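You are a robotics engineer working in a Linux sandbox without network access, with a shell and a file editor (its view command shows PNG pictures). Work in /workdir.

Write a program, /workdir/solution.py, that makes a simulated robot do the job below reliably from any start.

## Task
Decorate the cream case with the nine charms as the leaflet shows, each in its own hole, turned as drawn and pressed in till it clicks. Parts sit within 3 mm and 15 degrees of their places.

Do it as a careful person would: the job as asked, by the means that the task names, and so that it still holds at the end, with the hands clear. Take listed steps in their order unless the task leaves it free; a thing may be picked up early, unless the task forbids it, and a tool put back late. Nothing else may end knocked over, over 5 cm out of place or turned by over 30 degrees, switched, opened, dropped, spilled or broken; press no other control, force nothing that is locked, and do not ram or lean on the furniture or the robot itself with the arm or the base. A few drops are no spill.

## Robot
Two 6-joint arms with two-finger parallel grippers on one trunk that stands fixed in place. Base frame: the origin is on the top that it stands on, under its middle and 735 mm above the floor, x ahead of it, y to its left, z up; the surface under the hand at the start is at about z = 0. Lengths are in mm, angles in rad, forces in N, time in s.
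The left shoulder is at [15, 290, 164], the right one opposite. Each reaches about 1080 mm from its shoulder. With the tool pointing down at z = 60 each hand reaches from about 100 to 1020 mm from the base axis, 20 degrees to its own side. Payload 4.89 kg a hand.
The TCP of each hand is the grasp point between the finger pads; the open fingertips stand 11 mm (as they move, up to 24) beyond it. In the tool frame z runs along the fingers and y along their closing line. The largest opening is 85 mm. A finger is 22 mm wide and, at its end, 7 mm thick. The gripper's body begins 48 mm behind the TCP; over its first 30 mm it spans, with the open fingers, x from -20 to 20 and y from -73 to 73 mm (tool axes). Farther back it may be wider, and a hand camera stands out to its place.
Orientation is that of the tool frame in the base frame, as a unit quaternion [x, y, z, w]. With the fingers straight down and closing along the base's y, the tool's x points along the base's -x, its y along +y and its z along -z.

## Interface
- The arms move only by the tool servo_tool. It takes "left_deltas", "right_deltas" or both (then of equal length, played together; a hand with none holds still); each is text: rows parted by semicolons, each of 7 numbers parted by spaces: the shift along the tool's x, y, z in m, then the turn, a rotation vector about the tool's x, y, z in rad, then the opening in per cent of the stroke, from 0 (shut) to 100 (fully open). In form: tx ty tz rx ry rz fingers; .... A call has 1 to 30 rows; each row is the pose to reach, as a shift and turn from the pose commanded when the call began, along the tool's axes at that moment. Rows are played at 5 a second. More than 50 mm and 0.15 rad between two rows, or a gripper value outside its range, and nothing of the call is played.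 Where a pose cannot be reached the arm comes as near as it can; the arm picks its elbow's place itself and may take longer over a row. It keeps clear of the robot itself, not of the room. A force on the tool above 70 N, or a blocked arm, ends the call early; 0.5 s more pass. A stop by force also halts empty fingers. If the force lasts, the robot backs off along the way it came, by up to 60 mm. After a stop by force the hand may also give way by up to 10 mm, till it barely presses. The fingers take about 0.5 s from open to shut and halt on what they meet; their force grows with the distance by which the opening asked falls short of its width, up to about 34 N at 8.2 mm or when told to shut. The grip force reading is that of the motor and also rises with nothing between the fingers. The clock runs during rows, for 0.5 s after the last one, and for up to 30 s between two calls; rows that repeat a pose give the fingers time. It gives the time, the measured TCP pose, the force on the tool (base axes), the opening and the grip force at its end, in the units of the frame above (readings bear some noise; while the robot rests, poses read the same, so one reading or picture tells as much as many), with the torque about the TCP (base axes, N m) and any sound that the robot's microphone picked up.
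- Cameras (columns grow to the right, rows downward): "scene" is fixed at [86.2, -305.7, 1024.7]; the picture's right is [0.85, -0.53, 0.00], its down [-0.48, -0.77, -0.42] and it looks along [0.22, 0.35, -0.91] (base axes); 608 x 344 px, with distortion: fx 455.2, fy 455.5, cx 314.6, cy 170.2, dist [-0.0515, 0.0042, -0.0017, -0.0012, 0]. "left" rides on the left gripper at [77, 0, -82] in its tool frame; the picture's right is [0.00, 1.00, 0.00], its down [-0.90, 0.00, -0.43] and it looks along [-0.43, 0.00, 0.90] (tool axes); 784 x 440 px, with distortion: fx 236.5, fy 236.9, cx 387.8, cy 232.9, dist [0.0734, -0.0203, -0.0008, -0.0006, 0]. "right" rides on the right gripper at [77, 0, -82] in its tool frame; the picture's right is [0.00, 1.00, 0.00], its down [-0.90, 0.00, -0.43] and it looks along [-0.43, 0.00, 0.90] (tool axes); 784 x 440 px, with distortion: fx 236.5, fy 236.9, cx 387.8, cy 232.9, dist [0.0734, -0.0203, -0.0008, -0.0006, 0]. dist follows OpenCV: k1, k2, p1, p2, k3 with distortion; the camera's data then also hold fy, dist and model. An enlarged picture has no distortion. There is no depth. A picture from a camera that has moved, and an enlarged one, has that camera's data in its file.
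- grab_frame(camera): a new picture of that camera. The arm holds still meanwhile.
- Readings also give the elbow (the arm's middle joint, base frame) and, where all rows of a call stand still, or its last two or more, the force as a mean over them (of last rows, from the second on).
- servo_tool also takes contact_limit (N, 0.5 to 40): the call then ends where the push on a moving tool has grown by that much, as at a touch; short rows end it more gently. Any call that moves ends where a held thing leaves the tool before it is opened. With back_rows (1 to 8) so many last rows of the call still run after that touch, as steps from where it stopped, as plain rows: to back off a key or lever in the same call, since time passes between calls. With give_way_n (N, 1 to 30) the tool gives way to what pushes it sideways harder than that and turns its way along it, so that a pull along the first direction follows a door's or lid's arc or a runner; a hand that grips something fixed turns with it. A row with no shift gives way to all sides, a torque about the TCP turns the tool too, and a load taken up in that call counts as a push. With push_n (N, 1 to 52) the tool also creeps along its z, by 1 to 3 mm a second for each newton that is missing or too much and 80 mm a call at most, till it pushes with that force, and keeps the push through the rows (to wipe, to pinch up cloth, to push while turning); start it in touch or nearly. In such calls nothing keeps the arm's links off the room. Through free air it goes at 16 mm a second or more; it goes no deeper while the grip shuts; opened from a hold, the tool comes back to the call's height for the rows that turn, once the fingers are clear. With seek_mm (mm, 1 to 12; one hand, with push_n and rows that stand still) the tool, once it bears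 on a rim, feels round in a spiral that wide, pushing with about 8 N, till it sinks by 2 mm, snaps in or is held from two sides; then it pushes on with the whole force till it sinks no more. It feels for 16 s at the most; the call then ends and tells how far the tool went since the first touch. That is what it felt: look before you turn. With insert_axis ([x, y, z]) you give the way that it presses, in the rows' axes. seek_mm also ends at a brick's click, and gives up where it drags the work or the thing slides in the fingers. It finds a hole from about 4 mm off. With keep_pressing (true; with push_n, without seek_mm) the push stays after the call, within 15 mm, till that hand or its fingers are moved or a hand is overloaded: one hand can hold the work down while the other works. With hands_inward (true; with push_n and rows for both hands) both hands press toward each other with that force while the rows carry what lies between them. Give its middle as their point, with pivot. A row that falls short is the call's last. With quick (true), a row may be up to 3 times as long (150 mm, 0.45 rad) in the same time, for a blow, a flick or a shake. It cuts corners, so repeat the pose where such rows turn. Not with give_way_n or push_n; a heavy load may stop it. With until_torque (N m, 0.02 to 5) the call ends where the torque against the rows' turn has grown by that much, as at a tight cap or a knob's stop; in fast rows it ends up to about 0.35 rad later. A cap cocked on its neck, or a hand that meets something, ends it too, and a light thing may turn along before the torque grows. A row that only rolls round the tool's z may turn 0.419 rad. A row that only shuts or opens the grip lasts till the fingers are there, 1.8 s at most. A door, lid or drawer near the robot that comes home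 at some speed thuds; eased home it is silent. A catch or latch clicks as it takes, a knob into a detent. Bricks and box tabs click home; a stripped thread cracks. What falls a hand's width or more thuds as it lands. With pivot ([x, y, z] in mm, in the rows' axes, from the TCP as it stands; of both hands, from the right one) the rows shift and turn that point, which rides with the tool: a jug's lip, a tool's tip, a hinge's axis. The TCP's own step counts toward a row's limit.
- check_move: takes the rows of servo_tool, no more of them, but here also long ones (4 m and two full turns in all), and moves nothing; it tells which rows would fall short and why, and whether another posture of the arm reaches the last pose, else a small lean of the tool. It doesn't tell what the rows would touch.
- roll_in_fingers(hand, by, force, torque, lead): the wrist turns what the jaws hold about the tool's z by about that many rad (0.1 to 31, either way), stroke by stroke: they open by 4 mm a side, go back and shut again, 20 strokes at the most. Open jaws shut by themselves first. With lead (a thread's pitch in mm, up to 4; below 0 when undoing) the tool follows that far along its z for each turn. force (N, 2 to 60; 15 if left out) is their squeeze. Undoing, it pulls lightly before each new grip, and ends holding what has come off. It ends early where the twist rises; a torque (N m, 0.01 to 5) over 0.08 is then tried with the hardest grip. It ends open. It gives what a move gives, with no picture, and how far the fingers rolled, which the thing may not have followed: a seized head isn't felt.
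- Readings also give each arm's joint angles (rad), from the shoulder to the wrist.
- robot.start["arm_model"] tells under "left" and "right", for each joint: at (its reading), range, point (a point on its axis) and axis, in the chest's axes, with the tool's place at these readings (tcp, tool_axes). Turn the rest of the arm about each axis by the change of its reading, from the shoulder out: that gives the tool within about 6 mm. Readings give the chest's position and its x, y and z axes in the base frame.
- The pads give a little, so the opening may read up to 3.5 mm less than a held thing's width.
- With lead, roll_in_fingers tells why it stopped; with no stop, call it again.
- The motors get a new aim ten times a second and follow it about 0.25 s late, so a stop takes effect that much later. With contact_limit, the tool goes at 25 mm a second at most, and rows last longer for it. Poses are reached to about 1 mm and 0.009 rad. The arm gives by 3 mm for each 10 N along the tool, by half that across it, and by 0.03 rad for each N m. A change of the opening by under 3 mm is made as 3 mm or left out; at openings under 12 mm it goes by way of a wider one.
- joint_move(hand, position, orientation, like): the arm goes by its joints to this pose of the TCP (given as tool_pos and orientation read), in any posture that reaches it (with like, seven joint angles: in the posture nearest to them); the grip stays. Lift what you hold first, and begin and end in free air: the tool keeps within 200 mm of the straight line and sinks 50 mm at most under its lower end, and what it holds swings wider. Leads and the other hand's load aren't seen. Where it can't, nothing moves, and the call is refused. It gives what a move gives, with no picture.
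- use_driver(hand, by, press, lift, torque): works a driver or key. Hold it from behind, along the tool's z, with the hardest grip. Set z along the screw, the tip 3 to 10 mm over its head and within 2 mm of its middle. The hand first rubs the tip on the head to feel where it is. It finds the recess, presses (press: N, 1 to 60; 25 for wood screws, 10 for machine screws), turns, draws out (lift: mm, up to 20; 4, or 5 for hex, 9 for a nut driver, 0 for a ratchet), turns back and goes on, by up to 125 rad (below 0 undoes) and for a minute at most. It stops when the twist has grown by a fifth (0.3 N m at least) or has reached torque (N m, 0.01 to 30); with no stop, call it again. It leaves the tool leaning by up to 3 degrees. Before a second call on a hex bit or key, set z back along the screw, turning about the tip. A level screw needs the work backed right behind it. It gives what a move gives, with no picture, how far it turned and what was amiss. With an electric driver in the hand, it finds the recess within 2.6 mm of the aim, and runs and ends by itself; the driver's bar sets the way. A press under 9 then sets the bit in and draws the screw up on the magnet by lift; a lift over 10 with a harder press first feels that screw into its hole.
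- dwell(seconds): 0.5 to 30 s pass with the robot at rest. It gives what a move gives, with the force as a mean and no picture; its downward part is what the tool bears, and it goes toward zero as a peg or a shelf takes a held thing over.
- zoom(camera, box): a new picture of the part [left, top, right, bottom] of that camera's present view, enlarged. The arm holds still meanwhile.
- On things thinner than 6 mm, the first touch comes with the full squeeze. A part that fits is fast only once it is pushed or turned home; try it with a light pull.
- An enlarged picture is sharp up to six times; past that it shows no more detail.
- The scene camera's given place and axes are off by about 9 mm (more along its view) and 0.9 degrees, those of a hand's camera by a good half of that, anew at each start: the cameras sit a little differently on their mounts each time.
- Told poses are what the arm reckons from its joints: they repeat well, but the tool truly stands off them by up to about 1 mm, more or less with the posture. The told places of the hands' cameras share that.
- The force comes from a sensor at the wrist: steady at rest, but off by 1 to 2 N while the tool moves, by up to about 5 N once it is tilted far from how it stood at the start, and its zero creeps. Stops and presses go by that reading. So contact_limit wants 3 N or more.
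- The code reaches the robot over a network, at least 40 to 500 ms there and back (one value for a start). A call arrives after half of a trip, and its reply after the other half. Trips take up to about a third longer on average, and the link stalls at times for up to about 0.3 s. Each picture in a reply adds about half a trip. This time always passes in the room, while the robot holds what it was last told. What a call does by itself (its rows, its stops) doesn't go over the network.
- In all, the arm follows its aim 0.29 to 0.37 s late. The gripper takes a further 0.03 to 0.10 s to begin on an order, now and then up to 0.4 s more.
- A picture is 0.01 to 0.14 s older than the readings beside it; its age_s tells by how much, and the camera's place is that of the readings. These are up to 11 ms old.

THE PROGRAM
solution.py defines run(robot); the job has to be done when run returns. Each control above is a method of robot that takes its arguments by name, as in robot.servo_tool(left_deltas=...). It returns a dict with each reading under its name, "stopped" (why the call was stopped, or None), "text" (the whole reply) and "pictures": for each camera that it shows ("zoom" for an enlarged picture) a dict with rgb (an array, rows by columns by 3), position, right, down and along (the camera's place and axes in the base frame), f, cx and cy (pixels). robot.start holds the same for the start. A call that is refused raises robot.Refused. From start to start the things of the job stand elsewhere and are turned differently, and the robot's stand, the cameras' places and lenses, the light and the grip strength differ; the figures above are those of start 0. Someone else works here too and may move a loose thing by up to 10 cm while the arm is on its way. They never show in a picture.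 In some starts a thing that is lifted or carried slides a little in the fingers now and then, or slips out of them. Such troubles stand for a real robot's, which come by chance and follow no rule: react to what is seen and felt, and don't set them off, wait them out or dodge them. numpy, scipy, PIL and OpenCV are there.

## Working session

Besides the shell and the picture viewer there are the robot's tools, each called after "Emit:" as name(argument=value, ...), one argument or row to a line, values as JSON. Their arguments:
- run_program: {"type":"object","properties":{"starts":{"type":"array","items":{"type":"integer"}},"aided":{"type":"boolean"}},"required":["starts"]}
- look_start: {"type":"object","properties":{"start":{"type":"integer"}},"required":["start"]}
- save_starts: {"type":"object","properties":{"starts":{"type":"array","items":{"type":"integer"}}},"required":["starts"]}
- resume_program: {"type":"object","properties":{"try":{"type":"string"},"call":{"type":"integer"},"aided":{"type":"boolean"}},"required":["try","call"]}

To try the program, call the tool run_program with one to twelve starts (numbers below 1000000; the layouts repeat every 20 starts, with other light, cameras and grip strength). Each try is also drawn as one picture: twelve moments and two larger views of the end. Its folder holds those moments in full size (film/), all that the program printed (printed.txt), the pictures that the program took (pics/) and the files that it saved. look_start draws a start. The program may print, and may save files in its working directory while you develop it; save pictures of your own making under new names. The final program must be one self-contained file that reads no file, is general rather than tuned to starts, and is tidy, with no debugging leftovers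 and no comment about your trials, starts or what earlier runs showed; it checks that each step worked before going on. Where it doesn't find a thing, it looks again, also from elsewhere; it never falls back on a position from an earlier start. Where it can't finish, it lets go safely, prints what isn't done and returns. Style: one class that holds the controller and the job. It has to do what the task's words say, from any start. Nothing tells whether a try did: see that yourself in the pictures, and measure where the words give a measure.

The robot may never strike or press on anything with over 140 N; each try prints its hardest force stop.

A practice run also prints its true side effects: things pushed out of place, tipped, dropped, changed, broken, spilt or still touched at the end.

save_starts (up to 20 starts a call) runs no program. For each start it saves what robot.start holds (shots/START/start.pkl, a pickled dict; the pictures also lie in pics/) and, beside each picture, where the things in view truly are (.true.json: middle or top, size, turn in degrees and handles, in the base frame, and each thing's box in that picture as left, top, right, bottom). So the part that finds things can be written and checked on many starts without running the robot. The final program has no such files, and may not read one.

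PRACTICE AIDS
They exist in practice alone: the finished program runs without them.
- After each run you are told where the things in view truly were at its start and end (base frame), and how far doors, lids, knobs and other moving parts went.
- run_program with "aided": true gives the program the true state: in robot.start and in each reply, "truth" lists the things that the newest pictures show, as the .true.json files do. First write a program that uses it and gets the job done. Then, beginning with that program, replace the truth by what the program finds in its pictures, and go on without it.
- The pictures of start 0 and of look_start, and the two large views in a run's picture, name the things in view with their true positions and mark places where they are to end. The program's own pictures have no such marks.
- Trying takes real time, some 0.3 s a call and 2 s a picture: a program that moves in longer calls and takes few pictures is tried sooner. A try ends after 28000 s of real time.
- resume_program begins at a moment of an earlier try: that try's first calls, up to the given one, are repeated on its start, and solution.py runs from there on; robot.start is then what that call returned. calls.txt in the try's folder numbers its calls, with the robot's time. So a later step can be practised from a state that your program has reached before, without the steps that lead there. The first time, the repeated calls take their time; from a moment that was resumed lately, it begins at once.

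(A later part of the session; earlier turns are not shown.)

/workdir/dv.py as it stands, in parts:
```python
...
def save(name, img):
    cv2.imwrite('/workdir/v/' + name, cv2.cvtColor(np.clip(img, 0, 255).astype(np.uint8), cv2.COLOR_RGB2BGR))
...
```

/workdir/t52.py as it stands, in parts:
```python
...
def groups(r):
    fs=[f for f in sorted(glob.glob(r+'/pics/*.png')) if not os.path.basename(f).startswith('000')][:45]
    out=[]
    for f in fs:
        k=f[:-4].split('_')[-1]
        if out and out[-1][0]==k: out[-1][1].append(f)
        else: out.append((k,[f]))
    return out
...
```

Emit:
run_program(
  starts=[452050,1003,2076,31039,2064,1009,452040],
  aided=false,
)

```text
start 452050: the program ran to its end; ended at 932 s after 595 calls; force stops 0; side effects: none; picture: runs/043_start452050/film.png
truly, at the start (base frame, mm): red heart charm middle [373.0, -119.0, 12.0], turned -174.0 degrees; blue raindrop charm middle [390.0, -213.0, 9.0], turned 93.0 degrees; purple diamond charm middle [367.0, 190.0, 12.0], turned 177.0 degrees; black arrow charm middle [324.0, -267.0, 12.0], turned 155.0 degrees; charm case leaflet middle [507.0, -109.0, 133.0], turned -90.0 degrees; charm stand middle [245.0, 113.0, 12.0], turned -90.0 degrees; cream charm case middle [240.0, -45.0, 25.0], turned -90.0 degrees
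truly, at the end (base frame, mm): red heart charm middle [273.0, -23.0, 34.0], turned -89.0 degrees; yellow star charm middle [274.0, -66.0, 34.0], turned -17.0 degrees; pink flower charm middle [254.0, -45.0, 34.0], turned -26.0 degrees; green clover charm middle [235.0, -23.0, 34.0], turned 0.0 degrees; blue raindrop charm middle [237.0, -67.0, 34.0], turned -89.0 degrees; purple diamond charm middle [216.0, -45.0, 34.0], turned -92.0 degrees; black arrow charm middle [198.0, -23.0, 34.0], turned -90.0 degrees; orange sun charm middle [198.0, -67.0, 34.0], turned 90.0 degrees; teal hexagon charm middle [180.0, -45.0, 34.0], turned 90.0 degrees; charm stand middle [245.0, 112.0, 12.0], turned -90.0 degrees; charm stand middle [245.0, -203.0, 12.0], turned -90.0 degrees; charm case leaflet middle [507.0, -109.0, 133.0], turned -90.0 degrees
Setback with the clover charm: it has moved.
All nine charms are pressed in.

start 1003: the program ran to its end; ended at 659 s after 553 calls; force stops 0; side effects: none; picture: runs/043_start1003/film.png
truly, at the start (base frame, mm): red heart charm middle [404.0, -238.0, 12.0], turned -68.0 degrees; yellow star charm middle [258.0, 270.0, 6.0], turned -178.0 degrees; pink flower charm middle [227.0, 155.0, 12.0], turned 106.0 degrees; green clover charm middle [387.0, 252.0, 12.0], turned 165.0 degrees; blue raindrop charm middle [491.0, -50.0, 6.0], turned -54.0 degrees; purple diamond charm middle [425.0, 130.0, 20.0], turned -30.0 degrees; black arrow charm middle [360.0, -298.0, 6.0], turned 76.0 degrees; orange sun charm middle [250.0, 225.0, 12.0], turned 178.0 degrees; teal hexagon charm middle [352.0, 252.0, 12.0], turned 28.0 degrees; charm case leaflet middle [615.0, 52.0, 133.0], turned -91.0 degrees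; charm stand middle [345.0, -153.0, 12.0], turned -90.0 degrees; charm stand middle [345.0, 162.0, 12.0], turned -90.0 degrees; cream charm case middle [340.0, 5.0, 25.0], turned -90.0 degrees; steel case form middle [340.0, 5.0, 17.0], turned -90.0 degrees; charm case board middle [340.0, 5.0, 3.0], turned -90.0 degrees
truly, at the end (base frame, mm): red heart charm middle [373.0, 27.0, 34.0], turned -90.0 degrees; yellow star charm middle [373.0, -16.0, 34.0], turned 53.0 degrees; pink flower charm middle [354.0, 5.0, 34.0], turned 30.0 degrees; green clover charm middle [335.0, 27.0, 34.0], turned -89.0 degrees; blue raindrop charm middle [336.0, -17.0, 34.0], turned -89.0 degrees; purple diamond charm middle [316.0, 5.0, 34.0], turned 92.0 degrees; black arrow charm middle [298.0, 27.0, 34.0], turned -90.0 degrees; orange sun charm middle [297.0, -17.0, 34.0], turned -30.0 degrees; teal hexagon charm middle [280.0, 5.0, 34.0], turned -31.0 degrees; charm stand middle [345.0, -153.0, 12.0], turned -90.0 degrees; charm stand middle [345.0, 162.0, 12.0], turned -90.0 degrees
All nine charms are pressed in.

start 2076: the program ran to its end; ended at 682 s after 581 calls; force stops 0; side effects: none; picture: runs/043_start2076/film.png
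truly, at the start (base frame, mm): red heart charm middle [284.0, -322.0, 6.0], turned -168.0 degrees; yellow star charm middle [289.0, 173.0, 13.0], turned -174.0 degrees; pink flower charm middle [113.0, -239.0, 12.0], turned 62.0 degrees; blue raindrop charm middle [369.0, -257.0, 12.0], turned -86.0 degrees; purple diamond charm middle [124.0, 108.0, 12.0], turned 10.0 degrees; black arrow charm middle [234.0, -293.0, 12.0], turned -166.0 degrees; orange sun charm middle [157.0, 53.0, 14.0], turned 167.0 degrees; teal hexagon charm middle [119.0, -1.0, 12.0], turned 15.0 degrees; charm case leaflet middle [533.0, -4.0, 133.0], turned -98.0 degrees; cream charm case middle [240.0, -45.0, 25.0], turned -90.0 degrees; charm stand middle [245.0, -202.0, 12.0], turned -90.0 degrees; steel case form middle [240.0, -45.0, 17.0], turned -90.0 degrees; charm case board middle [240.0, -45.0, 3.0], turned -90.0 degrees; charm stand middle [245.0, 113.0, 12.0], turned -90.0 degrees
truly, at the end (base frame, mm): red heart charm middle [273.0, -23.0, 34.0], turned -90.0 degrees; yellow star charm middle [273.0, -68.0, 34.0], turned -164.0 degrees; pink flower charm middle [254.0, -45.0, 34.0], turned -92.0 degrees; green clover charm middle [235.0, -23.0, 34.0], turned 90.0 degrees; blue raindrop charm middle [236.0, -67.0, 34.0], turned -90.0 degrees; purple diamond charm middle [216.0, -45.0, 34.0], turned 89.0 degrees; black arrow charm middle [197.0, -23.0, 34.0], turned -91.0 degrees; orange sun charm middle [197.0, -67.0, 34.0], turned -118.0 degrees; teal hexagon charm middle [180.0, -45.0, 34.0], turned 150.0 degrees; charm stand middle [245.0, -202.0, 12.0], turned -90.0 degrees; charm stand middle [245.0, 113.0, 12.0], turned -90.0 degrees
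Setback with the heart charm: it slipped out of the fingers.
All nine charms are pressed in.

start 31039: the program ran to its end; ended at 687 s after 522 calls; force stops 0; side effects: none; picture: runs/043_start31039/film.png
truly, at the start (base frame, mm): red heart charm middle [352.0, -278.0, 6.0], turned -61.0 degrees; yellow star charm middle [218.0, 3.0, 12.0], turned -59.0 degrees; pink flower charm middle [234.0, -149.0, 14.0], turned 85.0 degrees; green clover charm middle [238.0, 161.0, 14.0], turned -106.0 degrees; blue raindrop charm middle [345.0, -236.0, 12.0], turned 13.0 degrees; purple diamond charm middle [300.0, 239.0, 12.0], turned 119.0 degrees; black arrow charm middle [302.0, -230.0, 12.0], turned 140.0 degrees; orange sun charm middle [218.0, 218.0, 12.0], turned -156.0 degrees; teal hexagon charm middle [371.0, 230.0, 12.0], turned 0.0 degrees; charm case leaflet middle [613.0, -82.0, 133.0], turned -87.0 degrees; cream charm case middle [340.0, 5.0, 25.0], turned -90.0 degrees; charm stand middle [345.0, -152.0, 12.0], turned -90.0 degrees; steel case form middle [340.0, 5.0, 17.0], turned -90.0 degrees; charm case board middle [340.0, 5.0, 3.0], turned -90.0 degrees; charm stand middle [345.0, 163.0, 12.0], turned -90.0 degrees
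truly, at the end (base frame, mm): red heart charm middle [374.0, 27.0, 34.0], turned -91.0 degrees; yellow star charm middle [373.0, -18.0, 34.0], turned 127.0 degrees; pink flower charm middle [355.0, 5.0, 34.0], turned -91.0 degrees; green clover charm middle [336.0, 27.0, 34.0], turned 89.0 degrees; blue raindrop charm middle [337.0, -17.0, 34.0], turned -88.0 degrees; purple diamond charm middle [317.0, 5.0, 34.0], turned -89.0 degrees; black arrow charm middle [298.0, 27.0, 34.0], turned -89.0 degrees; orange sun charm middle [298.0, -17.0, 34.0], turned -59.0 degrees; teal hexagon charm middle [281.0, 5.0, 34.0], turned -31.0 degrees; charm stand middle [345.0, -152.0, 12.0], turned -90.0 degrees; charm stand middle [345.0, 163.0, 12.0], turned -90.0 degrees
All nine charms are pressed in.

start 2064: the program ran to its end; ended at 800 s after 613 calls; force stops 0; side effects: none; picture: runs/043_start2064/film.png
truly, at the start (base frame, mm): red heart charm middle [273.0, -217.0, 6.0], turned -48.0 degrees; yellow star charm middle [235.0, 286.0, 12.0], turned -119.0 degrees; green clover charm middle [211.0, -40.0, 12.0], turned 152.0 degrees; blue raindrop charm middle [433.0, -128.0, 5.0], turned 16.0 degrees; black arrow charm middle [414.0, -95.0, 12.0], turned -9.0 degrees; orange sun charm middle [322.0, 297.0, 12.0], turned -18.0 degrees; teal hexagon charm middle [272.0, 149.0, 12.0], turned 105.0 degrees; charm case leaflet middle [581.0, 47.0, 133.0], turned -88.0 degrees; charm stand middle [295.0, -102.0, 12.0], turned -90.0 degrees; charm stand middle [295.0, 212.0, 12.0], turned -90.0 degrees; cream charm case middle [290.0, 55.0, 25.0], turned -90.0 degrees; steel case form middle [290.0, 55.0, 17.0], turned -90.0 degrees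; charm case board middle [290.0, 55.0, 3.0], turned -90.0 degrees
truly, at the end (base frame, mm): red heart charm middle [323.0, 77.0, 34.0], turned -91.0 degrees; yellow star charm middle [323.0, 33.0, 34.0], turned -18.0 degrees; pink flower charm middle [304.0, 55.0, 34.0], turned -29.0 degrees; green clover charm middle [285.0, 77.0, 34.0], turned -177.0 degrees; blue raindrop charm middle [286.0, 33.0, 34.0], turned -91.0 degrees; purple diamond charm middle [266.0, 55.0, 34.0], turned 86.0 degrees; black arrow charm middle [248.0, 77.0, 34.0], turned -90.0 degrees; orange sun charm middle [247.0, 33.0, 34.0], turned -90.0 degrees; teal hexagon charm middle [230.0, 55.0, 34.0], turned 90.0 degrees; charm stand middle [295.0, -103.0, 12.0], turned -90.0 degrees; charm stand middle [295.0, 212.0, 12.0], turned -90.0 degrees
Setback with the star charm: it slipped out of the fingers.
All nine charms are pressed in.

start 1009: the program ran to its end; ended at 841 s after 542 calls; force stops 0; side effects: none; picture: runs/043_start1009/film.png
truly, at the start (base frame, mm): red heart charm middle [217.0, -286.0, 6.0], turned -133.0 degrees; yellow star charm middle [130.0, 126.0, 12.0], turned 161.0 degrees; pink flower charm middle [107.0, -202.0, 12.0], turned 179.0 degrees; green clover charm middle [91.0, 27.0, 8.0], turned -62.0 degrees; blue raindrop charm middle [177.0, -273.0, 6.0], turned 134.0 degrees; purple diamond charm middle [327.0, 273.0, 6.0], turned 135.0 degrees; black arrow charm middle [333.0, -91.0, 12.0], turned 36.0 degrees; orange sun charm middle [223.0, 229.0, 12.0], turned 62.0 degrees; teal hexagon charm middle [109.0, 197.0, 12.0], turned 1.0 degrees; charm case leaflet middle [526.0, -74.0, 133.0], turned -82.0 degrees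; cream charm case middle [240.0, 5.0, 25.0], turned -90.0 degrees; steel case form middle [240.0, 5.0, 17.0], turned -90.0 degrees; charm case board middle [240.0, 5.0, 3.0], turned -90.0 degrees; charm stand middle [245.0, -152.0, 12.0], turned -90.0 degrees; charm stand middle [245.0, 163.0, 12.0], turned -90.0 degrees
truly, at the end (base frame, mm): red heart charm middle [273.0, 27.0, 34.0], turned -90.0 degrees; yellow star charm middle [272.0, -17.0, 34.0], turned 124.0 degrees; pink flower charm middle [254.0, 5.0, 34.0], turned 151.0 degrees; green clover charm middle [235.0, 27.0, 34.0], turned 0.0 degrees; blue raindrop charm middle [236.0, -17.0, 34.0], turned -90.0 degrees; purple diamond charm middle [216.0, 5.0, 34.0], turned 91.0 degrees; black arrow charm middle [198.0, 27.0, 34.0], turned -90.0 degrees; orange sun charm middle [197.0, -17.0, 34.0], turned -89.0 degrees; teal hexagon charm middle [180.0, 5.0, 34.0], turned 150.0 degrees; charm stand middle [245.0, -152.0, 12.0], turned -90.0 degrees; charm stand middle [245.0, 163.0, 12.0], turned -90.0 degrees; charm case leaflet middle [526.0, -74.0, 133.0], turned -82.0 degrees
Setback with the heart charm: it has moved.
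All nine charms are pressed in.

start 452040: the program ran to its end; ended at 786 s after 577 calls; force stops 0; side effects: none; picture: runs/043_start452040/film.png
truly, at the start (base frame, mm): red heart charm middle [269.0, -222.0, 12.0], turned 148.0 degrees; yellow star charm middle [282.0, 242.0, 12.0], turned 9.0 degrees; pink flower charm middle [209.0, 171.0, 12.0], turned -147.0 degrees; green clover charm middle [404.0, 223.0, 14.0], turned 154.0 degrees; blue raindrop charm middle [336.0, -214.0, 12.0], turned 176.0 degrees; purple diamond charm middle [413.0, 261.0, 12.0], turned -107.0 degrees; black arrow charm middle [451.0, -161.0, 14.0], turned 54.0 degrees; orange sun charm middle [240.0, 264.0, 12.0], turned 103.0 degrees; teal hexagon charm middle [215.0, -19.0, 12.0], turned 46.0 degrees; charm stand middle [345.0, -152.0, 12.0], turned -90.0 degrees; charm case leaflet middle [642.0, -65.0, 133.0], turned -84.0 degrees; charm stand middle [345.0, 162.0, 12.0], turned -90.0 degrees; cream charm case middle [340.0, 5.0, 25.0], turned -90.0 degrees; steel case form middle [340.0, 5.0, 17.0], turned -90.0 degrees; charm case board middle [340.0, 5.0, 3.0], turned -90.0 degrees
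truly, at the end (base frame, mm): red heart charm middle [373.0, 27.0, 34.0], turned -90.0 degrees; yellow star charm middle [374.0, -17.0, 34.0], turned -89.0 degrees; pink flower charm middle [354.0, 5.0, 34.0], turned 90.0 degrees; green clover charm middle [335.0, 27.0, 34.0], turned 2.0 degrees; blue raindrop charm middle [336.0, -17.0, 34.0], turned -90.0 degrees; purple diamond charm middle [316.0, 5.0, 34.0], turned -89.0 degrees; black arrow charm middle [298.0, 27.0, 34.0], turned -89.0 degrees; orange sun charm middle [297.0, -17.0, 34.0], turned -179.0 degrees; teal hexagon charm middle [280.0, 5.0, 34.0], turned 90.0 degrees; charm stand middle [345.0, -153.0, 12.0], turned -90.0 degrees; charm stand middle [345.0, 162.0, 12.0], turned -90.0 degrees
Setback with the sun charm: it slipped out of the fingers.
All nine charms are pressed in.
```

Emit:
run_program(
  starts=[70001,123405,299986,417767,555548,680931],
  aided=false,
)

```text
start 70001: the program ran to its end; ended at 552 s after 457 calls; force stops 0; side effects: none; picture: runs/044_start70001/film.png
truly, at the start (base frame, mm): red heart charm middle [458.0, -139.0, 12.0], turned -89.0 degrees; yellow star charm middle [219.0, -81.0, 12.0], turned -177.0 degrees; pink flower charm middle [218.0, -202.0, 12.0], turned -48.0 degrees; green clover charm middle [355.0, 255.0, 12.0], turned 100.0 degrees; blue raindrop charm middle [394.0, -229.0, 12.0], turned -164.0 degrees; purple diamond charm middle [222.0, 228.0, 12.0], turned -69.0 degrees; black arrow charm middle [276.0, -269.0, 6.0], turned 43.0 degrees; orange sun charm middle [206.0, 151.0, 12.0], turned -34.0 degrees; teal hexagon charm middle [233.0, 99.0, 12.0], turned -32.0 degrees; charm case leaflet middle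 [637.0, -70.0, 133.0], turned -89.0 degrees; cream charm case middle [340.0, 5.0, 25.0], turned -90.0 degrees; steel case form middle [340.0, 5.0, 17.0], turned -90.0 degrees; charm case board middle [340.0, 5.0, 3.0], turned -90.0 degrees; charm stand middle [345.0, -152.0, 12.0], turned -90.0 degrees; charm stand middle [345.0, 163.0, 12.0], turned -90.0 degrees
truly, at the end (base frame, mm): red heart charm middle [374.0, 27.0, 34.0], turned -90.0 degrees; yellow star charm middle [374.0, -16.0, 34.0], turned -16.0 degrees; pink flower charm middle [355.0, 5.0, 34.0], turned -88.0 degrees; green clover charm middle [336.0, 27.0, 34.0], turned 91.0 degrees; blue raindrop charm middle [336.0, -17.0, 34.0], turned -90.0 degrees; purple diamond charm middle [317.0, 5.0, 34.0], turned -91.0 degrees; black arrow charm middle [298.0, 27.0, 34.0], turned -89.0 degrees; orange sun charm middle [298.0, -17.0, 34.0], turned -90.0 degrees; teal hexagon charm middle [281.0, 5.0, 34.0], turned 30.0 degrees; charm stand middle [345.0, -152.0, 12.0], turned -90.0 degrees; charm stand middle [345.0, 163.0, 12.0], turned -90.0 degrees
All nine charms are pressed in.

start 123405: the program ran to its end; ended at 610 s after 504 calls; force stops 0; side effects: none; picture: runs/044_start123405/film.png
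truly, at the start (base frame, mm): red heart charm middle [493.0, -177.0, 5.0], turned 87.0 degrees; yellow star charm middle [338.0, 245.0, 12.0], turned 167.0 degrees; pink flower charm middle [249.0, -211.0, 14.0], turned -158.0 degrees; green clover charm middle [457.0, 240.0, 12.0], turned 66.0 degrees; blue raindrop charm middle [360.0, -245.0, 12.0], turned -145.0 degrees; purple diamond charm middle [212.0, 51.0, 12.0], turned -137.0 degrees; black arrow charm middle [401.0, -245.0, 12.0], turned 165.0 degrees; orange sun charm middle [195.0, 108.0, 6.0], turned -160.0 degrees; teal hexagon charm middle [230.0, 209.0, 12.0], turned 24.0 degrees; charm case leaflet middle [642.0, 45.0, 133.0], turned -84.0 degrees; charm stand middle [345.0, -152.0, 12.0], turned -90.0 degrees; cream charm case middle [340.0, 5.0, 25.0], turned -90.0 degrees; steel case form middle [340.0, 5.0, 17.0], turned -90.0 degrees; charm case board middle [340.0, 5.0, 3.0], turned -90.0 degrees; charm stand middle [345.0, 163.0, 12.0], turned -90.0 degrees
truly, at the end (base frame, mm): red heart charm middle [373.0, 27.0, 34.0], turned -90.0 degrees; yellow star charm middle [373.0, -17.0, 34.0], turned 127.0 degrees; pink flower charm middle [354.0, 5.0, 34.0], turned 31.0 degrees; green clover charm middle [335.0, 27.0, 34.0], turned 89.0 degrees; blue raindrop charm middle [336.0, -17.0, 34.0], turned -92.0 degrees; purple diamond charm middle [316.0, 5.0, 34.0], turned -91.0 degrees; black arrow charm middle [298.0, 27.0, 34.0], turned -89.0 degrees; orange sun charm middle [297.0, -17.0, 34.0], turned -89.0 degrees; teal hexagon charm middle [280.0, 5.0, 34.0], turned 30.0 degrees; charm stand middle [345.0, -152.0, 12.0], turned -90.0 degrees; charm stand middle [345.0, 163.0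, 12.0], turned -90.0 degrees
All nine charms are pressed in.

start 299986: the program ran to its end; ended at 551 s after 486 calls; force stops 0; side effects: none; picture: runs/044_start299986/film.png
truly, at the start (base frame, mm): red heart charm middle [351.0, -229.0, 12.0], turned 106.0 degrees; yellow star charm middle [222.0, 112.0, 12.0], turned -32.0 degrees; pink flower charm middle [239.0, -193.0, 15.0], turned 88.0 degrees; green clover charm middle [209.0, 190.0, 12.0], turned 86.0 degrees; blue raindrop charm middle [284.0, -263.0, 6.0], turned 71.0 degrees; purple diamond charm middle [456.0, 235.0, 12.0], turned 6.0 degrees; black arrow charm middle [271.0, -225.0, 12.0], turned -101.0 degrees; orange sun charm middle [228.0, 255.0, 12.0], turned 21.0 degrees; teal hexagon charm middle [336.0, 251.0, 12.0], turned 83.0 degrees; charm case leaflet middle [617.0, 127.0, 133.0], turned -85.0 degrees; cream charm case middle [340.0, 5.0, 25.0], turned -90.0 degrees; steel case form middle [340.0, 5.0, 17.0], turned -90.0 degrees; charm case board middle [340.0, 5.0, 3.0], turned -90.0 degrees; charm stand middle [345.0, 163.0, 12.0], turned -90.0 degrees; charm stand middle [345.0, -152.0, 12.0], turned -90.0 degrees
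truly, at the end (base frame, mm): red heart charm middle [374.0, 27.0, 34.0], turned -91.0 degrees; yellow star charm middle [373.0, -17.0, 34.0], turned 56.0 degrees; pink flower charm middle [355.0, 5.0, 34.0], turned -88.0 degrees; green clover charm middle [336.0, 27.0, 34.0], turned 89.0 degrees; blue raindrop charm middle [337.0, -17.0, 34.0], turned -90.0 degrees; purple diamond charm middle [317.0, 5.0, 34.0], turned 89.0 degrees; black arrow charm middle [298.0, 27.0, 34.0], turned -89.0 degrees; orange sun charm middle [298.0, -17.0, 34.0], turned 151.0 degrees; teal hexagon charm middle [281.0, 5.0, 34.0], turned 30.0 degrees; charm stand middle [345.0, -152.0, 12.0], turned -90.0 degrees; charm stand middle [345.0, 163.0, 12.0], turned -90.0 degrees; charm case leaflet middle [617.0, 127.0, 133.0], turned -85.0 degrees
All nine charms are pressed in.

start 417767: the program ran to its end; ended at 851 s after 491 calls; force stops 0; side effects: none; picture: runs/044_start417767/film.png
truly, at the start (base frame, mm): red heart charm middle [407.0, -98.0, 12.0], turned 24.0 degrees; yellow star charm middle [170.0, 263.0, 12.0], turned -89.0 degrees; pink flower charm middle [182.0, 207.0, 12.0], turned -48.0 degrees; green clover charm middle [147.0, 55.0, 6.0], turned -78.0 degrees; blue raindrop charm middle [280.0, -230.0, 6.0], turned 153.0 degrees; purple diamond charm middle [191.0, 143.0, 12.0], turned 177.0 degrees; black arrow charm middle [231.0, -219.0, 6.0], turned -89.0 degrees; orange sun charm middle [274.0, 280.0, 12.0], turned 33.0 degrees; teal hexagon charm middle [145.0, 4.0, 6.0], turned 56.0 degrees; charm case leaflet middle [573.0, 34.0, 133.0], turned -92.0 degrees; cream charm case middle [290.0, 55.0, 25.0], turned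 -90.0 degrees; steel case form middle [290.0, 55.0, 17.0], turned -90.0 degrees; charm stand middle [295.0, 213.0, 12.0], turned -90.0 degrees; charm stand middle [295.0, -102.0, 12.0], turned -90.0 degrees; charm case board middle [290.0, 55.0, 3.0], turned -90.0 degrees
truly, at the end (base frame, mm): red heart charm middle [323.0, 77.0, 34.0], turned -90.0 degrees; yellow star charm middle [323.0, 34.0, 34.0], turned 54.0 degrees; pink flower charm middle [304.0, 55.0, 34.0], turned -147.0 degrees; green clover charm middle [285.0, 77.0, 34.0], turned 88.0 degrees; blue raindrop charm middle [286.0, 33.0, 34.0], turned -90.0 degrees; purple diamond charm middle [266.0, 55.0, 34.0], turned 88.0 degrees; black arrow charm middle [248.0, 77.0, 34.0], turned -90.0 degrees; orange sun charm middle [247.0, 33.0, 34.0], turned -150.0 degrees; teal hexagon charm middle [230.0, 55.0, 34.0], turned -151.0 degrees; charm stand middle [295.0, 213.0, 12.0], turned -90.0 degrees; charm stand middle [295.0, -102.0, 12.0], turned -90.0 degrees
Setback with the heart charm: the fingers did not close on it as they should.
All nine charms are pressed in.

start 555548: the program ran to its end; ended at 800 s after 489 calls; force stops 0; side effects: none; picture: runs/044_start555548/film.png
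truly, at the start (base frame, mm): red heart charm middle [303.0, -266.0, 6.0], turned -21.0 degrees; yellow star charm middle [146.0, -141.0, 6.0], turned -153.0 degrees; pink flower charm middle [181.0, -222.0, 12.0], turned -115.0 degrees; green clover charm middle [392.0, 239.0, 12.0], turned 95.0 degrees; blue raindrop charm middle [237.0, -233.0, 12.0], turned -31.0 degrees; purple diamond charm middle [350.0, 235.0, 12.0], turned -116.0 degrees; black arrow charm middle [335.0, -215.0, 12.0], turned 2.0 degrees; orange sun charm middle [264.0, 233.0, 12.0], turned -116.0 degrees; teal hexagon charm middle [184.0, 118.0, 14.0], turned -95.0 degrees; charm case leaflet middle [571.0, -61.0, 133.0], turned -88.0 degrees; cream charm case middle [290.0, 5.0, 25.0], turned -90.0 degrees; steel case form middle [290.0, 5.0, 17.0], turned -90.0 degrees; charm stand middle [295.0, -152.0, 12.0], turned -90.0 degrees; charm case board middle [290.0, 5.0, 3.0], turned -90.0 degrees; charm stand middle [295.0, 163.0, 12.0], turned -90.0 degrees
truly, at the end (base frame, mm): red heart charm middle [323.0, 28.0, 34.0], turned -93.0 degrees; yellow star charm middle [323.0, -16.0, 34.0], turned -18.0 degrees; pink flower charm middle [304.0, 6.0, 34.0], turned -29.0 degrees; green clover charm middle [285.0, 28.0, 34.0], turned -89.0 degrees; blue raindrop charm middle [286.0, -16.0, 34.0], turned -91.0 degrees; purple diamond charm middle [266.0, 6.0, 34.0], turned -91.0 degrees; black arrow charm middle [248.0, 28.0, 34.0], turned -90.0 degrees; orange sun charm middle [247.0, -16.0, 34.0], turned 91.0 degrees; teal hexagon charm middle [230.0, 6.0, 34.0], turned 30.0 degrees; charm stand middle [295.0, 163.0, 12.0], turned -90.0 degrees; charm stand middle [295.0, -152.0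, 12.0], turned -90.0 degrees
All nine charms are pressed in.

start 680931: the program ran to its end; ended at 630 s after 549 calls; force stops 0; side effects: none; picture: runs/044_start680931/film.png
truly, at the start (base frame, mm): red heart charm middle [462.0, -51.0, 12.0], turned 172.0 degrees; yellow star charm middle [391.0, 277.0, 6.0], turned 29.0 degrees; pink flower charm middle [234.0, -121.0, 14.0], turned -147.0 degrees; green clover charm middle [462.0, 253.0, 12.0], turned -108.0 degrees; blue raindrop charm middle [372.0, -250.0, 12.0], turned 74.0 degrees; purple diamond charm middle [216.0, 120.0, 12.0], turned -17.0 degrees; black arrow charm middle [339.0, -282.0, 6.0], turned 85.0 degrees; orange sun charm middle [279.0, 227.0, 12.0], turned 37.0 degrees; teal hexagon charm middle [236.0, 197.0, 12.0], turned 123.0 degrees; charm case leaflet middle [620.0, 123.0, 133.0], turned -93.0 degrees; cream charm case middle [340.0, 5.0, 25.0], turned -90.0 degrees; charm stand middle [345.0, 162.0, 12.0], turned -90.0 degrees; steel case form middle [340.0, 5.0, 17.0], turned -90.0 degrees; charm case board middle [340.0, 5.0, 3.0], turned -90.0 degrees; charm stand middle [345.0, -153.0, 12.0], turned -90.0 degrees
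truly, at the end (base frame, mm): red heart charm middle [374.0, 27.0, 34.0], turned -89.0 degrees; yellow star charm middle [373.0, -17.0, 34.0], turned 126.0 degrees; pink flower charm middle [355.0, 5.0, 34.0], turned -148.0 degrees; green clover charm middle [336.0, 27.0, 34.0], turned -3.0 degrees; blue raindrop charm middle [337.0, -17.0, 34.0], turned -90.0 degrees; purple diamond charm middle [317.0, 5.0, 34.0], turned 88.0 degrees; black arrow charm middle [298.0, 27.0, 34.0], turned -90.0 degrees; orange sun charm middle [298.0, -17.0, 34.0], turned -123.0 degrees; teal hexagon charm middle [281.0, 5.0, 34.0], turned -90.0 degrees; charm stand middle [345.0, -153.0, 12.0], turned -90.0 degrees; charm stand middle [345.0, 162.0, 12.0], turned -90.0 degrees; charm case leaflet middle [620.0, 123.0, 133.0], turned -93.0 degrees
Setback with the arrow charm: it has moved.
All nine charms are pressed in.
```

Emit:
run_program(
  starts=[731252,802673,864294,913315,47777,999958],
  aided=false,
)

```text
start 731252: the program ran to its end; ended at 822 s after 674 calls; force stops 0; side effects: none; picture: runs/045_start731252/film.png
truly, at the start (base frame, mm): red heart charm middle [359.0, -40.0, 12.0], turned -153.0 degrees; yellow star charm middle [149.0, 150.0, 6.0], turned 101.0 degrees; pink flower charm middle [188.0, -118.0, 14.0], turned 100.0 degrees; green clover charm middle [309.0, 353.0, 6.0], turned -96.0 degrees; blue raindrop charm middle [367.0, -167.0, 12.0], turned -24.0 degrees; black arrow charm middle [244.0, -176.0, 12.0], turned -31.0 degrees; orange sun charm middle [120.0, 227.0, 6.0], turned 46.0 degrees; teal hexagon charm middle [183.0, 208.0, 14.0], turned -171.0 degrees; charm case leaflet middle [569.0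, -2.0, 133.0], turned -83.0 degrees; charm stand middle [295.0, 212.0, 12.0], turned -90.0 degrees; cream charm case middle [290.0, 55.0, 25.0], turned -90.0 degrees; steel case form middle [290.0, 55.0, 17.0], turned -90.0 degrees; charm case board middle [290.0, 55.0, 3.0], turned -90.0 degrees; charm stand middle [295.0, -103.0, 12.0], turned -90.0 degrees
truly, at the end (base frame, mm): red heart charm middle [324.0, 77.0, 34.0], turned -90.0 degrees; yellow star charm middle [325.0, 33.0, 34.0], turned -89.0 degrees; pink flower charm middle [305.0, 55.0, 34.0], turned -29.0 degrees; green clover charm middle [286.0, 77.0, 34.0], turned 88.0 degrees; blue raindrop charm middle [286.0, 33.0, 34.0], turned -86.0 degrees; purple diamond charm middle [267.0, 55.0, 34.0], turned -90.0 degrees; black arrow charm middle [248.0, 77.0, 34.0], turned -87.0 degrees; orange sun charm middle [248.0, 33.0, 34.0], turned -90.0 degrees; teal hexagon charm middle [231.0, 55.0, 34.0], turned 150.0 degrees; charm stand middle [295.0, -103.0, 12.0], turned -90.0 degrees; charm stand middle [295.0, 212.0, 12.0], turned -90.0 degrees
All nine charms are pressed in.

start 802673: the program ran to its end; ended at 966 s after 816 calls; force stops 0; side effects: none; picture: runs/045_start802673/film.png
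truly, at the start (base frame, mm): pink flower charm middle [115.0, -44.0, 12.0], turned 50.0 degrees; green clover charm middle [113.0, -185.0, 12.0], turned -29.0 degrees; blue raindrop charm middle [335.0, -91.0, 12.0], turned -5.0 degrees; orange sun charm middle [307.0, 287.0, 6.0], turned -108.0 degrees; charm case leaflet middle [507.0, 67.0, 133.0], turned -89.0 degrees; charm stand middle [245.0, -153.0, 12.0], turned -90.0 degrees; cream charm case middle [240.0, 5.0, 25.0], turned -90.0 degrees; steel case form middle [240.0, 5.0, 17.0], turned -90.0 degrees
truly, at the end (base frame, mm): red heart charm middle [274.0, 27.0, 34.0], turned -90.0 degrees; yellow star charm middle [275.0, -17.0, 34.0], turned -91.0 degrees; pink flower charm middle [255.0, 5.0, 34.0], turned 27.0 degrees; green clover charm middle [236.0, 27.0, 34.0], turned 180.0 degrees; blue raindrop charm middle [237.0, -17.0, 34.0], turned -90.0 degrees; purple diamond charm middle [217.0, 5.0, 34.0], turned 92.0 degrees; black arrow charm middle [198.0, 27.0, 34.0], turned -90.0 degrees; orange sun charm middle [198.0, -17.0, 34.0], turned -60.0 degrees; teal hexagon charm middle [181.0, 5.0, 34.0], turned 31.0 degrees; charm stand middle [245.0, 163.0, 12.0], turned -90.0 degrees; charm stand middle [245.0, -153.0, 12.0], turned -90.0 degrees; charm case leaflet middle [507.0, 67.0, 133.0], turned -89.0 degrees
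Setback with the raindrop charm: it slipped out of the fingers.
Setback with the raindrop charm: it slipped out of the fingers.
Setback with the raindrop charm: it slipped out of the fingers.
All nine charms are pressed in.

start 864294: the program ran to its end; ended at 738 s after 511 calls; force stops 0; side effects: none; picture: runs/045_start864294/film.png
truly, at the start (base frame, mm): red heart charm middle [364.0, -143.0, 12.0], turned -111.0 degrees; pink flower charm middle [185.0, 96.0, 12.0], turned 35.0 degrees; blue raindrop charm middle [259.0, -228.0, 12.0], turned 166.0 degrees; purple diamond charm middle [371.0, 236.0, 12.0], turned -158.0 degrees; black arrow charm middle [338.0, -279.0, 6.0], turned 174.0 degrees; orange sun charm middle [251.0, 251.0, 12.0], turned -13.0 degrees; teal hexagon charm middle [314.0, 241.0, 12.0], turned -141.0 degrees; charm case leaflet middle [516.0, -70.0, 133.0], turned -96.0 degrees; charm stand middle [245.0, 163.0, 12.0], turned -90.0 degrees; cream charm case middle [240.0, 5.0, 25.0], turned -90.0 degrees; steel case form middle [240.0, 5.0, 17.0], turned -90.0 degrees
truly, at the end (base frame, mm): red heart charm middle [273.0, 27.0, 34.0], turned -90.0 degrees; yellow star charm middle [272.0, -18.0, 34.0], turned 126.0 degrees; pink flower charm middle [254.0, 5.0, 34.0], turned -89.0 degrees; green clover charm middle [235.0, 27.0, 34.0], turned 91.0 degrees; blue raindrop charm middle [236.0, -17.0, 34.0], turned -91.0 degrees; purple diamond charm middle [216.0, 5.0, 34.0], turned -88.0 degrees; black arrow charm middle [198.0, 27.0, 34.0], turned -90.0 degrees; orange sun charm middle [197.0, -17.0, 34.0], turned 92.0 degrees; teal hexagon charm middle [180.0, 5.0, 34.0], turned 88.0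 degrees; charm stand middle [245.0, 163.0, 12.0], turned -90.0 degrees; charm stand middle [245.0, -152.0, 12.0], turned -90.0 degrees; charm case leaflet middle [516.0, -70.0, 133.0], turned -96.0 degrees
All nine charms are pressed in.

start 913315: the program ran to its end; ended at 718 s after 511 calls; force stops 0; side effects: none; picture: runs/045_start913315/film.png
truly, at the start (base frame, mm): red heart charm middle [424.0, -214.0, 11.0], turned -20.0 degrees; yellow star charm middle [208.0, 147.0, 12.0], turned -38.0 degrees; pink flower charm middle [212.0, -153.0, 12.0], turned -72.0 degrees; green clover charm middle [226.0, 205.0, 12.0], turned 142.0 degrees; blue raindrop charm middle [337.0, -233.0, 12.0], turned -177.0 degrees; purple diamond charm middle [372.0, 245.0, 12.0], turned -15.0 degrees; black arrow charm middle [426.0, -91.0, 14.0], turned 0.0 degrees; orange sun charm middle [220.0, 27.0, 12.0], turned 59.0 degrees; teal hexagon charm middle [291.0, 237.0, 12.0], turned 74.0 degrees; charm case leaflet middle [612.0, -71.0, 133.0], turned -87.0 degrees; cream charm case middle [340.0, 5.0, 25.0], turned -90.0 degrees; steel case form middle [340.0, 5.0, 17.0], turned -90.0 degrees; charm stand middle [345.0, 163.0, 12.0], turned -90.0 degrees; charm case board middle [340.0, 5.0, 3.0], turned -90.0 degrees; charm stand middle [345.0, -152.0, 12.0], turned -90.0 degrees
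truly, at the end (base frame, mm): red heart charm middle [374.0, 27.0, 34.0], turned -90.0 degrees; yellow star charm middle [374.0, -18.0, 34.0], turned -163.0 degrees; pink flower charm middle [355.0, 5.0, 34.0], turned -148.0 degrees; green clover charm middle [336.0, 27.0, 34.0], turned 88.0 degrees; blue raindrop charm middle [336.0, -17.0, 34.0], turned -91.0 degrees; purple diamond charm middle [317.0, 5.0, 34.0], turned -91.0 degrees; black arrow charm middle [298.0, 27.0, 34.0], turned -90.0 degrees; orange sun charm middle [298.0, -17.0, 34.0], turned -29.0 degrees; teal hexagon charm middle [281.0, 5.0, 34.0], turned -90.0 degrees; charm stand middle [345.0, -152.0, 12.0], turned -90.0 degrees; charm stand middle [345.0, 163.0, 12.0], turned -90.0 degrees
Setback with the heart charm: the fingers did not close on it as they should.
All nine charms are pressed in.

start 47777: the program ran to its end; ended at 822 s after 504 calls; force stops 0; side effects: none; picture: runs/045_start47777/film.png
truly, at the start (base frame, mm): red heart charm middle [356.0, -227.0, 14.0], turned -126.0 degrees; pink flower charm middle [109.0, -1.0, 12.0], turned -60.0 degrees; green clover charm middle [157.0, 203.0, 12.0], turned 30.0 degrees; blue raindrop charm middle [241.0, -130.0, 12.0], turned -90.0 degrees; purple diamond charm middle [372.0, 185.0, 12.0], turned -47.0 degrees; black arrow charm middle [256.0, -322.0, 6.0], turned 11.0 degrees; orange sun charm middle [245.0, 194.0, 12.0], turned 40.0 degrees; teal hexagon charm middle [303.0, 182.0, 12.0], turned 20.0 degrees; charm case leaflet middle [526.0, 56.0, 133.0], turned -91.0 degrees; charm stand middle [245.0, 113.0, 12.0], turned -90.0 degrees; cream charm case middle [240.0, -45.0, 25.0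], turned -90.0 degrees; steel case form middle [240.0, -45.0, 17.0], turned -90.0 degrees; charm case board middle [240.0, -45.0, 3.0], turned -90.0 degrees
truly, at the end (base frame, mm): red heart charm middle [273.0, -23.0, 34.0], turned -89.0 degrees; yellow star charm middle [273.0, -66.0, 34.0], turned -20.0 degrees; pink flower charm middle [254.0, -45.0, 34.0], turned 150.0 degrees; green clover charm middle [235.0, -23.0, 34.0], turned 0.0 degrees; blue raindrop charm middle [236.0, -67.0, 34.0], turned -91.0 degrees; purple diamond charm middle [216.0, -45.0, 34.0], turned -89.0 degrees; black arrow charm middle [198.0, -23.0, 34.0], turned -89.0 degrees; orange sun charm middle [197.0, -67.0, 34.0], turned -152.0 degrees; teal hexagon charm middle [180.0, -45.0, 34.0], turned 32.0 degrees; charm stand middle [245.0, -202.0, 12.0], turned -90.0 degrees; charm stand middle [245.0, 113.0, 12.0], turned -90.0 degrees; charm case leaflet middle [526.0, 56.0, 133.0], turned -91.0 degrees
All nine charms are pressed in.

start 999958: the program ran to its end; ended at 608 s after 460 calls; force stops 0; side effects: none; picture: runs/045_start999958/film.png
truly, at the start (base frame, mm): red heart charm middle [303.0, -290.0, 12.0], turned -26.0 degrees; yellow star charm middle [110.0, -4.0, 12.0], turned -141.0 degrees; pink flower charm middle [122.0, -178.0, 12.0], turned -5.0 degrees; green clover charm middle [106.0, -91.0, 12.0], turned -5.0 degrees; blue raindrop charm middle [307.0, -135.0, 12.0], turned 31.0 degrees; purple diamond charm middle [325.0, 80.0, 20.0], turned -30.0 degrees; black arrow charm middle [241.0, -295.0, 12.0], turned 45.0 degrees; orange sun charm middle [350.0, 213.0, 12.0], turned -164.0 degrees; teal hexagon charm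 middle [252.0, 212.0, 12.0], turned -94.0 degrees; charm case leaflet middle [529.0, 48.0, 133.0], turned -87.0 degrees; cream charm case middle [240.0, -45.0, 25.0], turned -90.0 degrees; steel case form middle [240.0, -45.0, 17.0], turned -90.0 degrees; charm case board middle [240.0, -45.0, 3.0], turned -90.0 degrees; charm stand middle [245.0, -202.0, 12.0], turned -90.0 degrees; charm stand middle [245.0, 113.0, 12.0], turned -90.0 degrees
truly, at the end (base frame, mm): red heart charm middle [273.0, -23.0, 34.0], turned -90.0 degrees; yellow star charm middle [273.0, -66.0, 34.0], turned 54.0 degrees; pink flower charm middle [254.0, -45.0, 34.0], turned 93.0 degrees; green clover charm middle [235.0, -23.0, 34.0], turned 0.0 degrees; blue raindrop charm middle [236.0, -67.0, 34.0], turned -90.0 degrees; purple diamond charm middle [216.0, -45.0, 34.0], turned -90.0 degrees; black arrow charm middle [198.0, -23.0, 34.0], turned -89.0 degrees; orange sun charm middle [197.0, -67.0, 34.0], turned -89.0 degrees; teal hexagon charm middle [180.0, -45.0, 34.0], turned 151.0 degrees; charm stand middle [245.0, -202.0, 12.0], turned -90.0 degrees; charm stand middle [245.0, 113.0, 12.0], turned -90.0 degrees; charm case leaflet middle [529.0, 48.0, 133.0], turned -87.0 degrees
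All nine charms are pressed in.
```

```bash
cd /workdir; md5sum solution.py runs/045_start999958/solution.py runs/038_start88002/solution.py; grep -n '#' solution.py | grep -v -- '-----' | cut -c1-150; grep -niE 'truth|debug|earlier|open\(|todo' solution.py; tail -16 solution.py; cat runs/038_*/printed.txt runs/04[345]_*/printed.txt | sed 's/Setback with the [a-z]* charm//' | sort | uniq -c
python - <<'EOF'
from t52 import *
from PIL import Image
r='runs/045_start802673'; G=groups(r); a=Image.open(G[3][1][0]).rotate(180); b=Image.open(sorted(glob.glob(r+'/pics/*_zoom.png'))[-4]).rotate(180)
a=a.resize((560,int(560*a.height/a.width))); b=b.resize((560,int(560*b.height/b.width)))
im=Image.new('RGB',(1120,max(a.height,b.height))); im.paste(a,(0,0)); im.paste(b,(560,0)); im.save('v/final.png')
EOF
```

```text
3f7cb41875478e2b8110ceb8f352a9de  solution.py
3f7cb41875478e2b8110ceb8f352a9de  runs/045_start999958/solution.py
3f7cb41875478e2b8110ceb8f352a9de  runs/038_start88002/solution.py
24:# The kit, in the board's frame: origin under the middle of the case, x towards its window.
26:BLOCKS = np.array([  # middle x, middle y, half length, half width, top
44:PEG_OFFSET = {'heart': -1.7, 'raindrop': 0.3}  # along y, from the head's centre of area
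46:# The leaflet: half width, height, depth, lean; its lower drawings (left, up, width, height, shade).
49:LEAFLET_SCALE = 0.69  # of the last drawing, the view from above
51:# The robot's own post, as boxes in the base frame: middle and half size.
55:ARM_FOOT = (60.0, 420.0, 115.0)  # x, y to either side and radius of what the arms hide of the table
57:# The hand, in the tool frame.
65:GIVE = 0.37  # mm that the arm yields to each newton along the tool
66:PICK_ROOM = [(2.4, 0.8), (1.5, 0.5), (1.0, -0.2)]  # gap to each pad, and least clearance round the fingers
67:FIRMNESS = np.diag([0.5, 0.5, 0.5, 50, 50, 3])  # how a fit keeps to the expected place, tilt and turn
68:CALIBRATION_VIEWS = [  # yaw, pitch, and the tool's place from the case: ahead, aside, above
325:    shape.brink = np.linalg.norm(rim - shape.centre, axis=1).min()  # the centre's height where it tips onto its side
1504:        swivels = np.array([0, 0.05, -0.05, 0.1, -0.1])  # the hole rights a charm that is a little cocked
        for hand in self.nearest_hands():
            self.park(hand)

    def work(self):
        for stages in ((self.prepare, self.decorate, self.review, self.decorate), (self.withdraw,)):
            try:
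                for stage in stages:
                    stage()
            except (Trouble, self.robot.Refused) as trouble:
                print(f'Stopped: {trouble}.')
        missing = [charm.kind for charm in self.charms.values() if not charm.done]
        print(f'Not pressed in: {", ".join(missing)}.' if missing else 'All nine charms are pressed in.')


def run(robot):
    CharmFitter(robot).work()
      3 : it has moved.
      6 : it slipped out of the fingers.
      2 : the fingers did not close on it as they should.
     20 All nine charms are pressed in.
```

View /workdir/v/final.png

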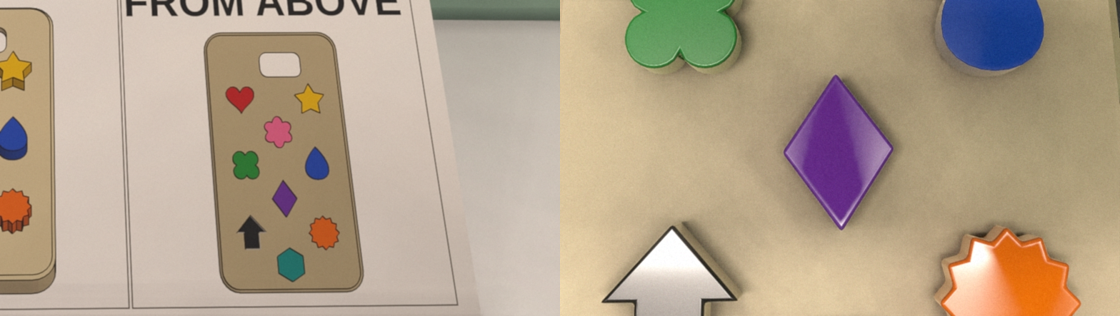

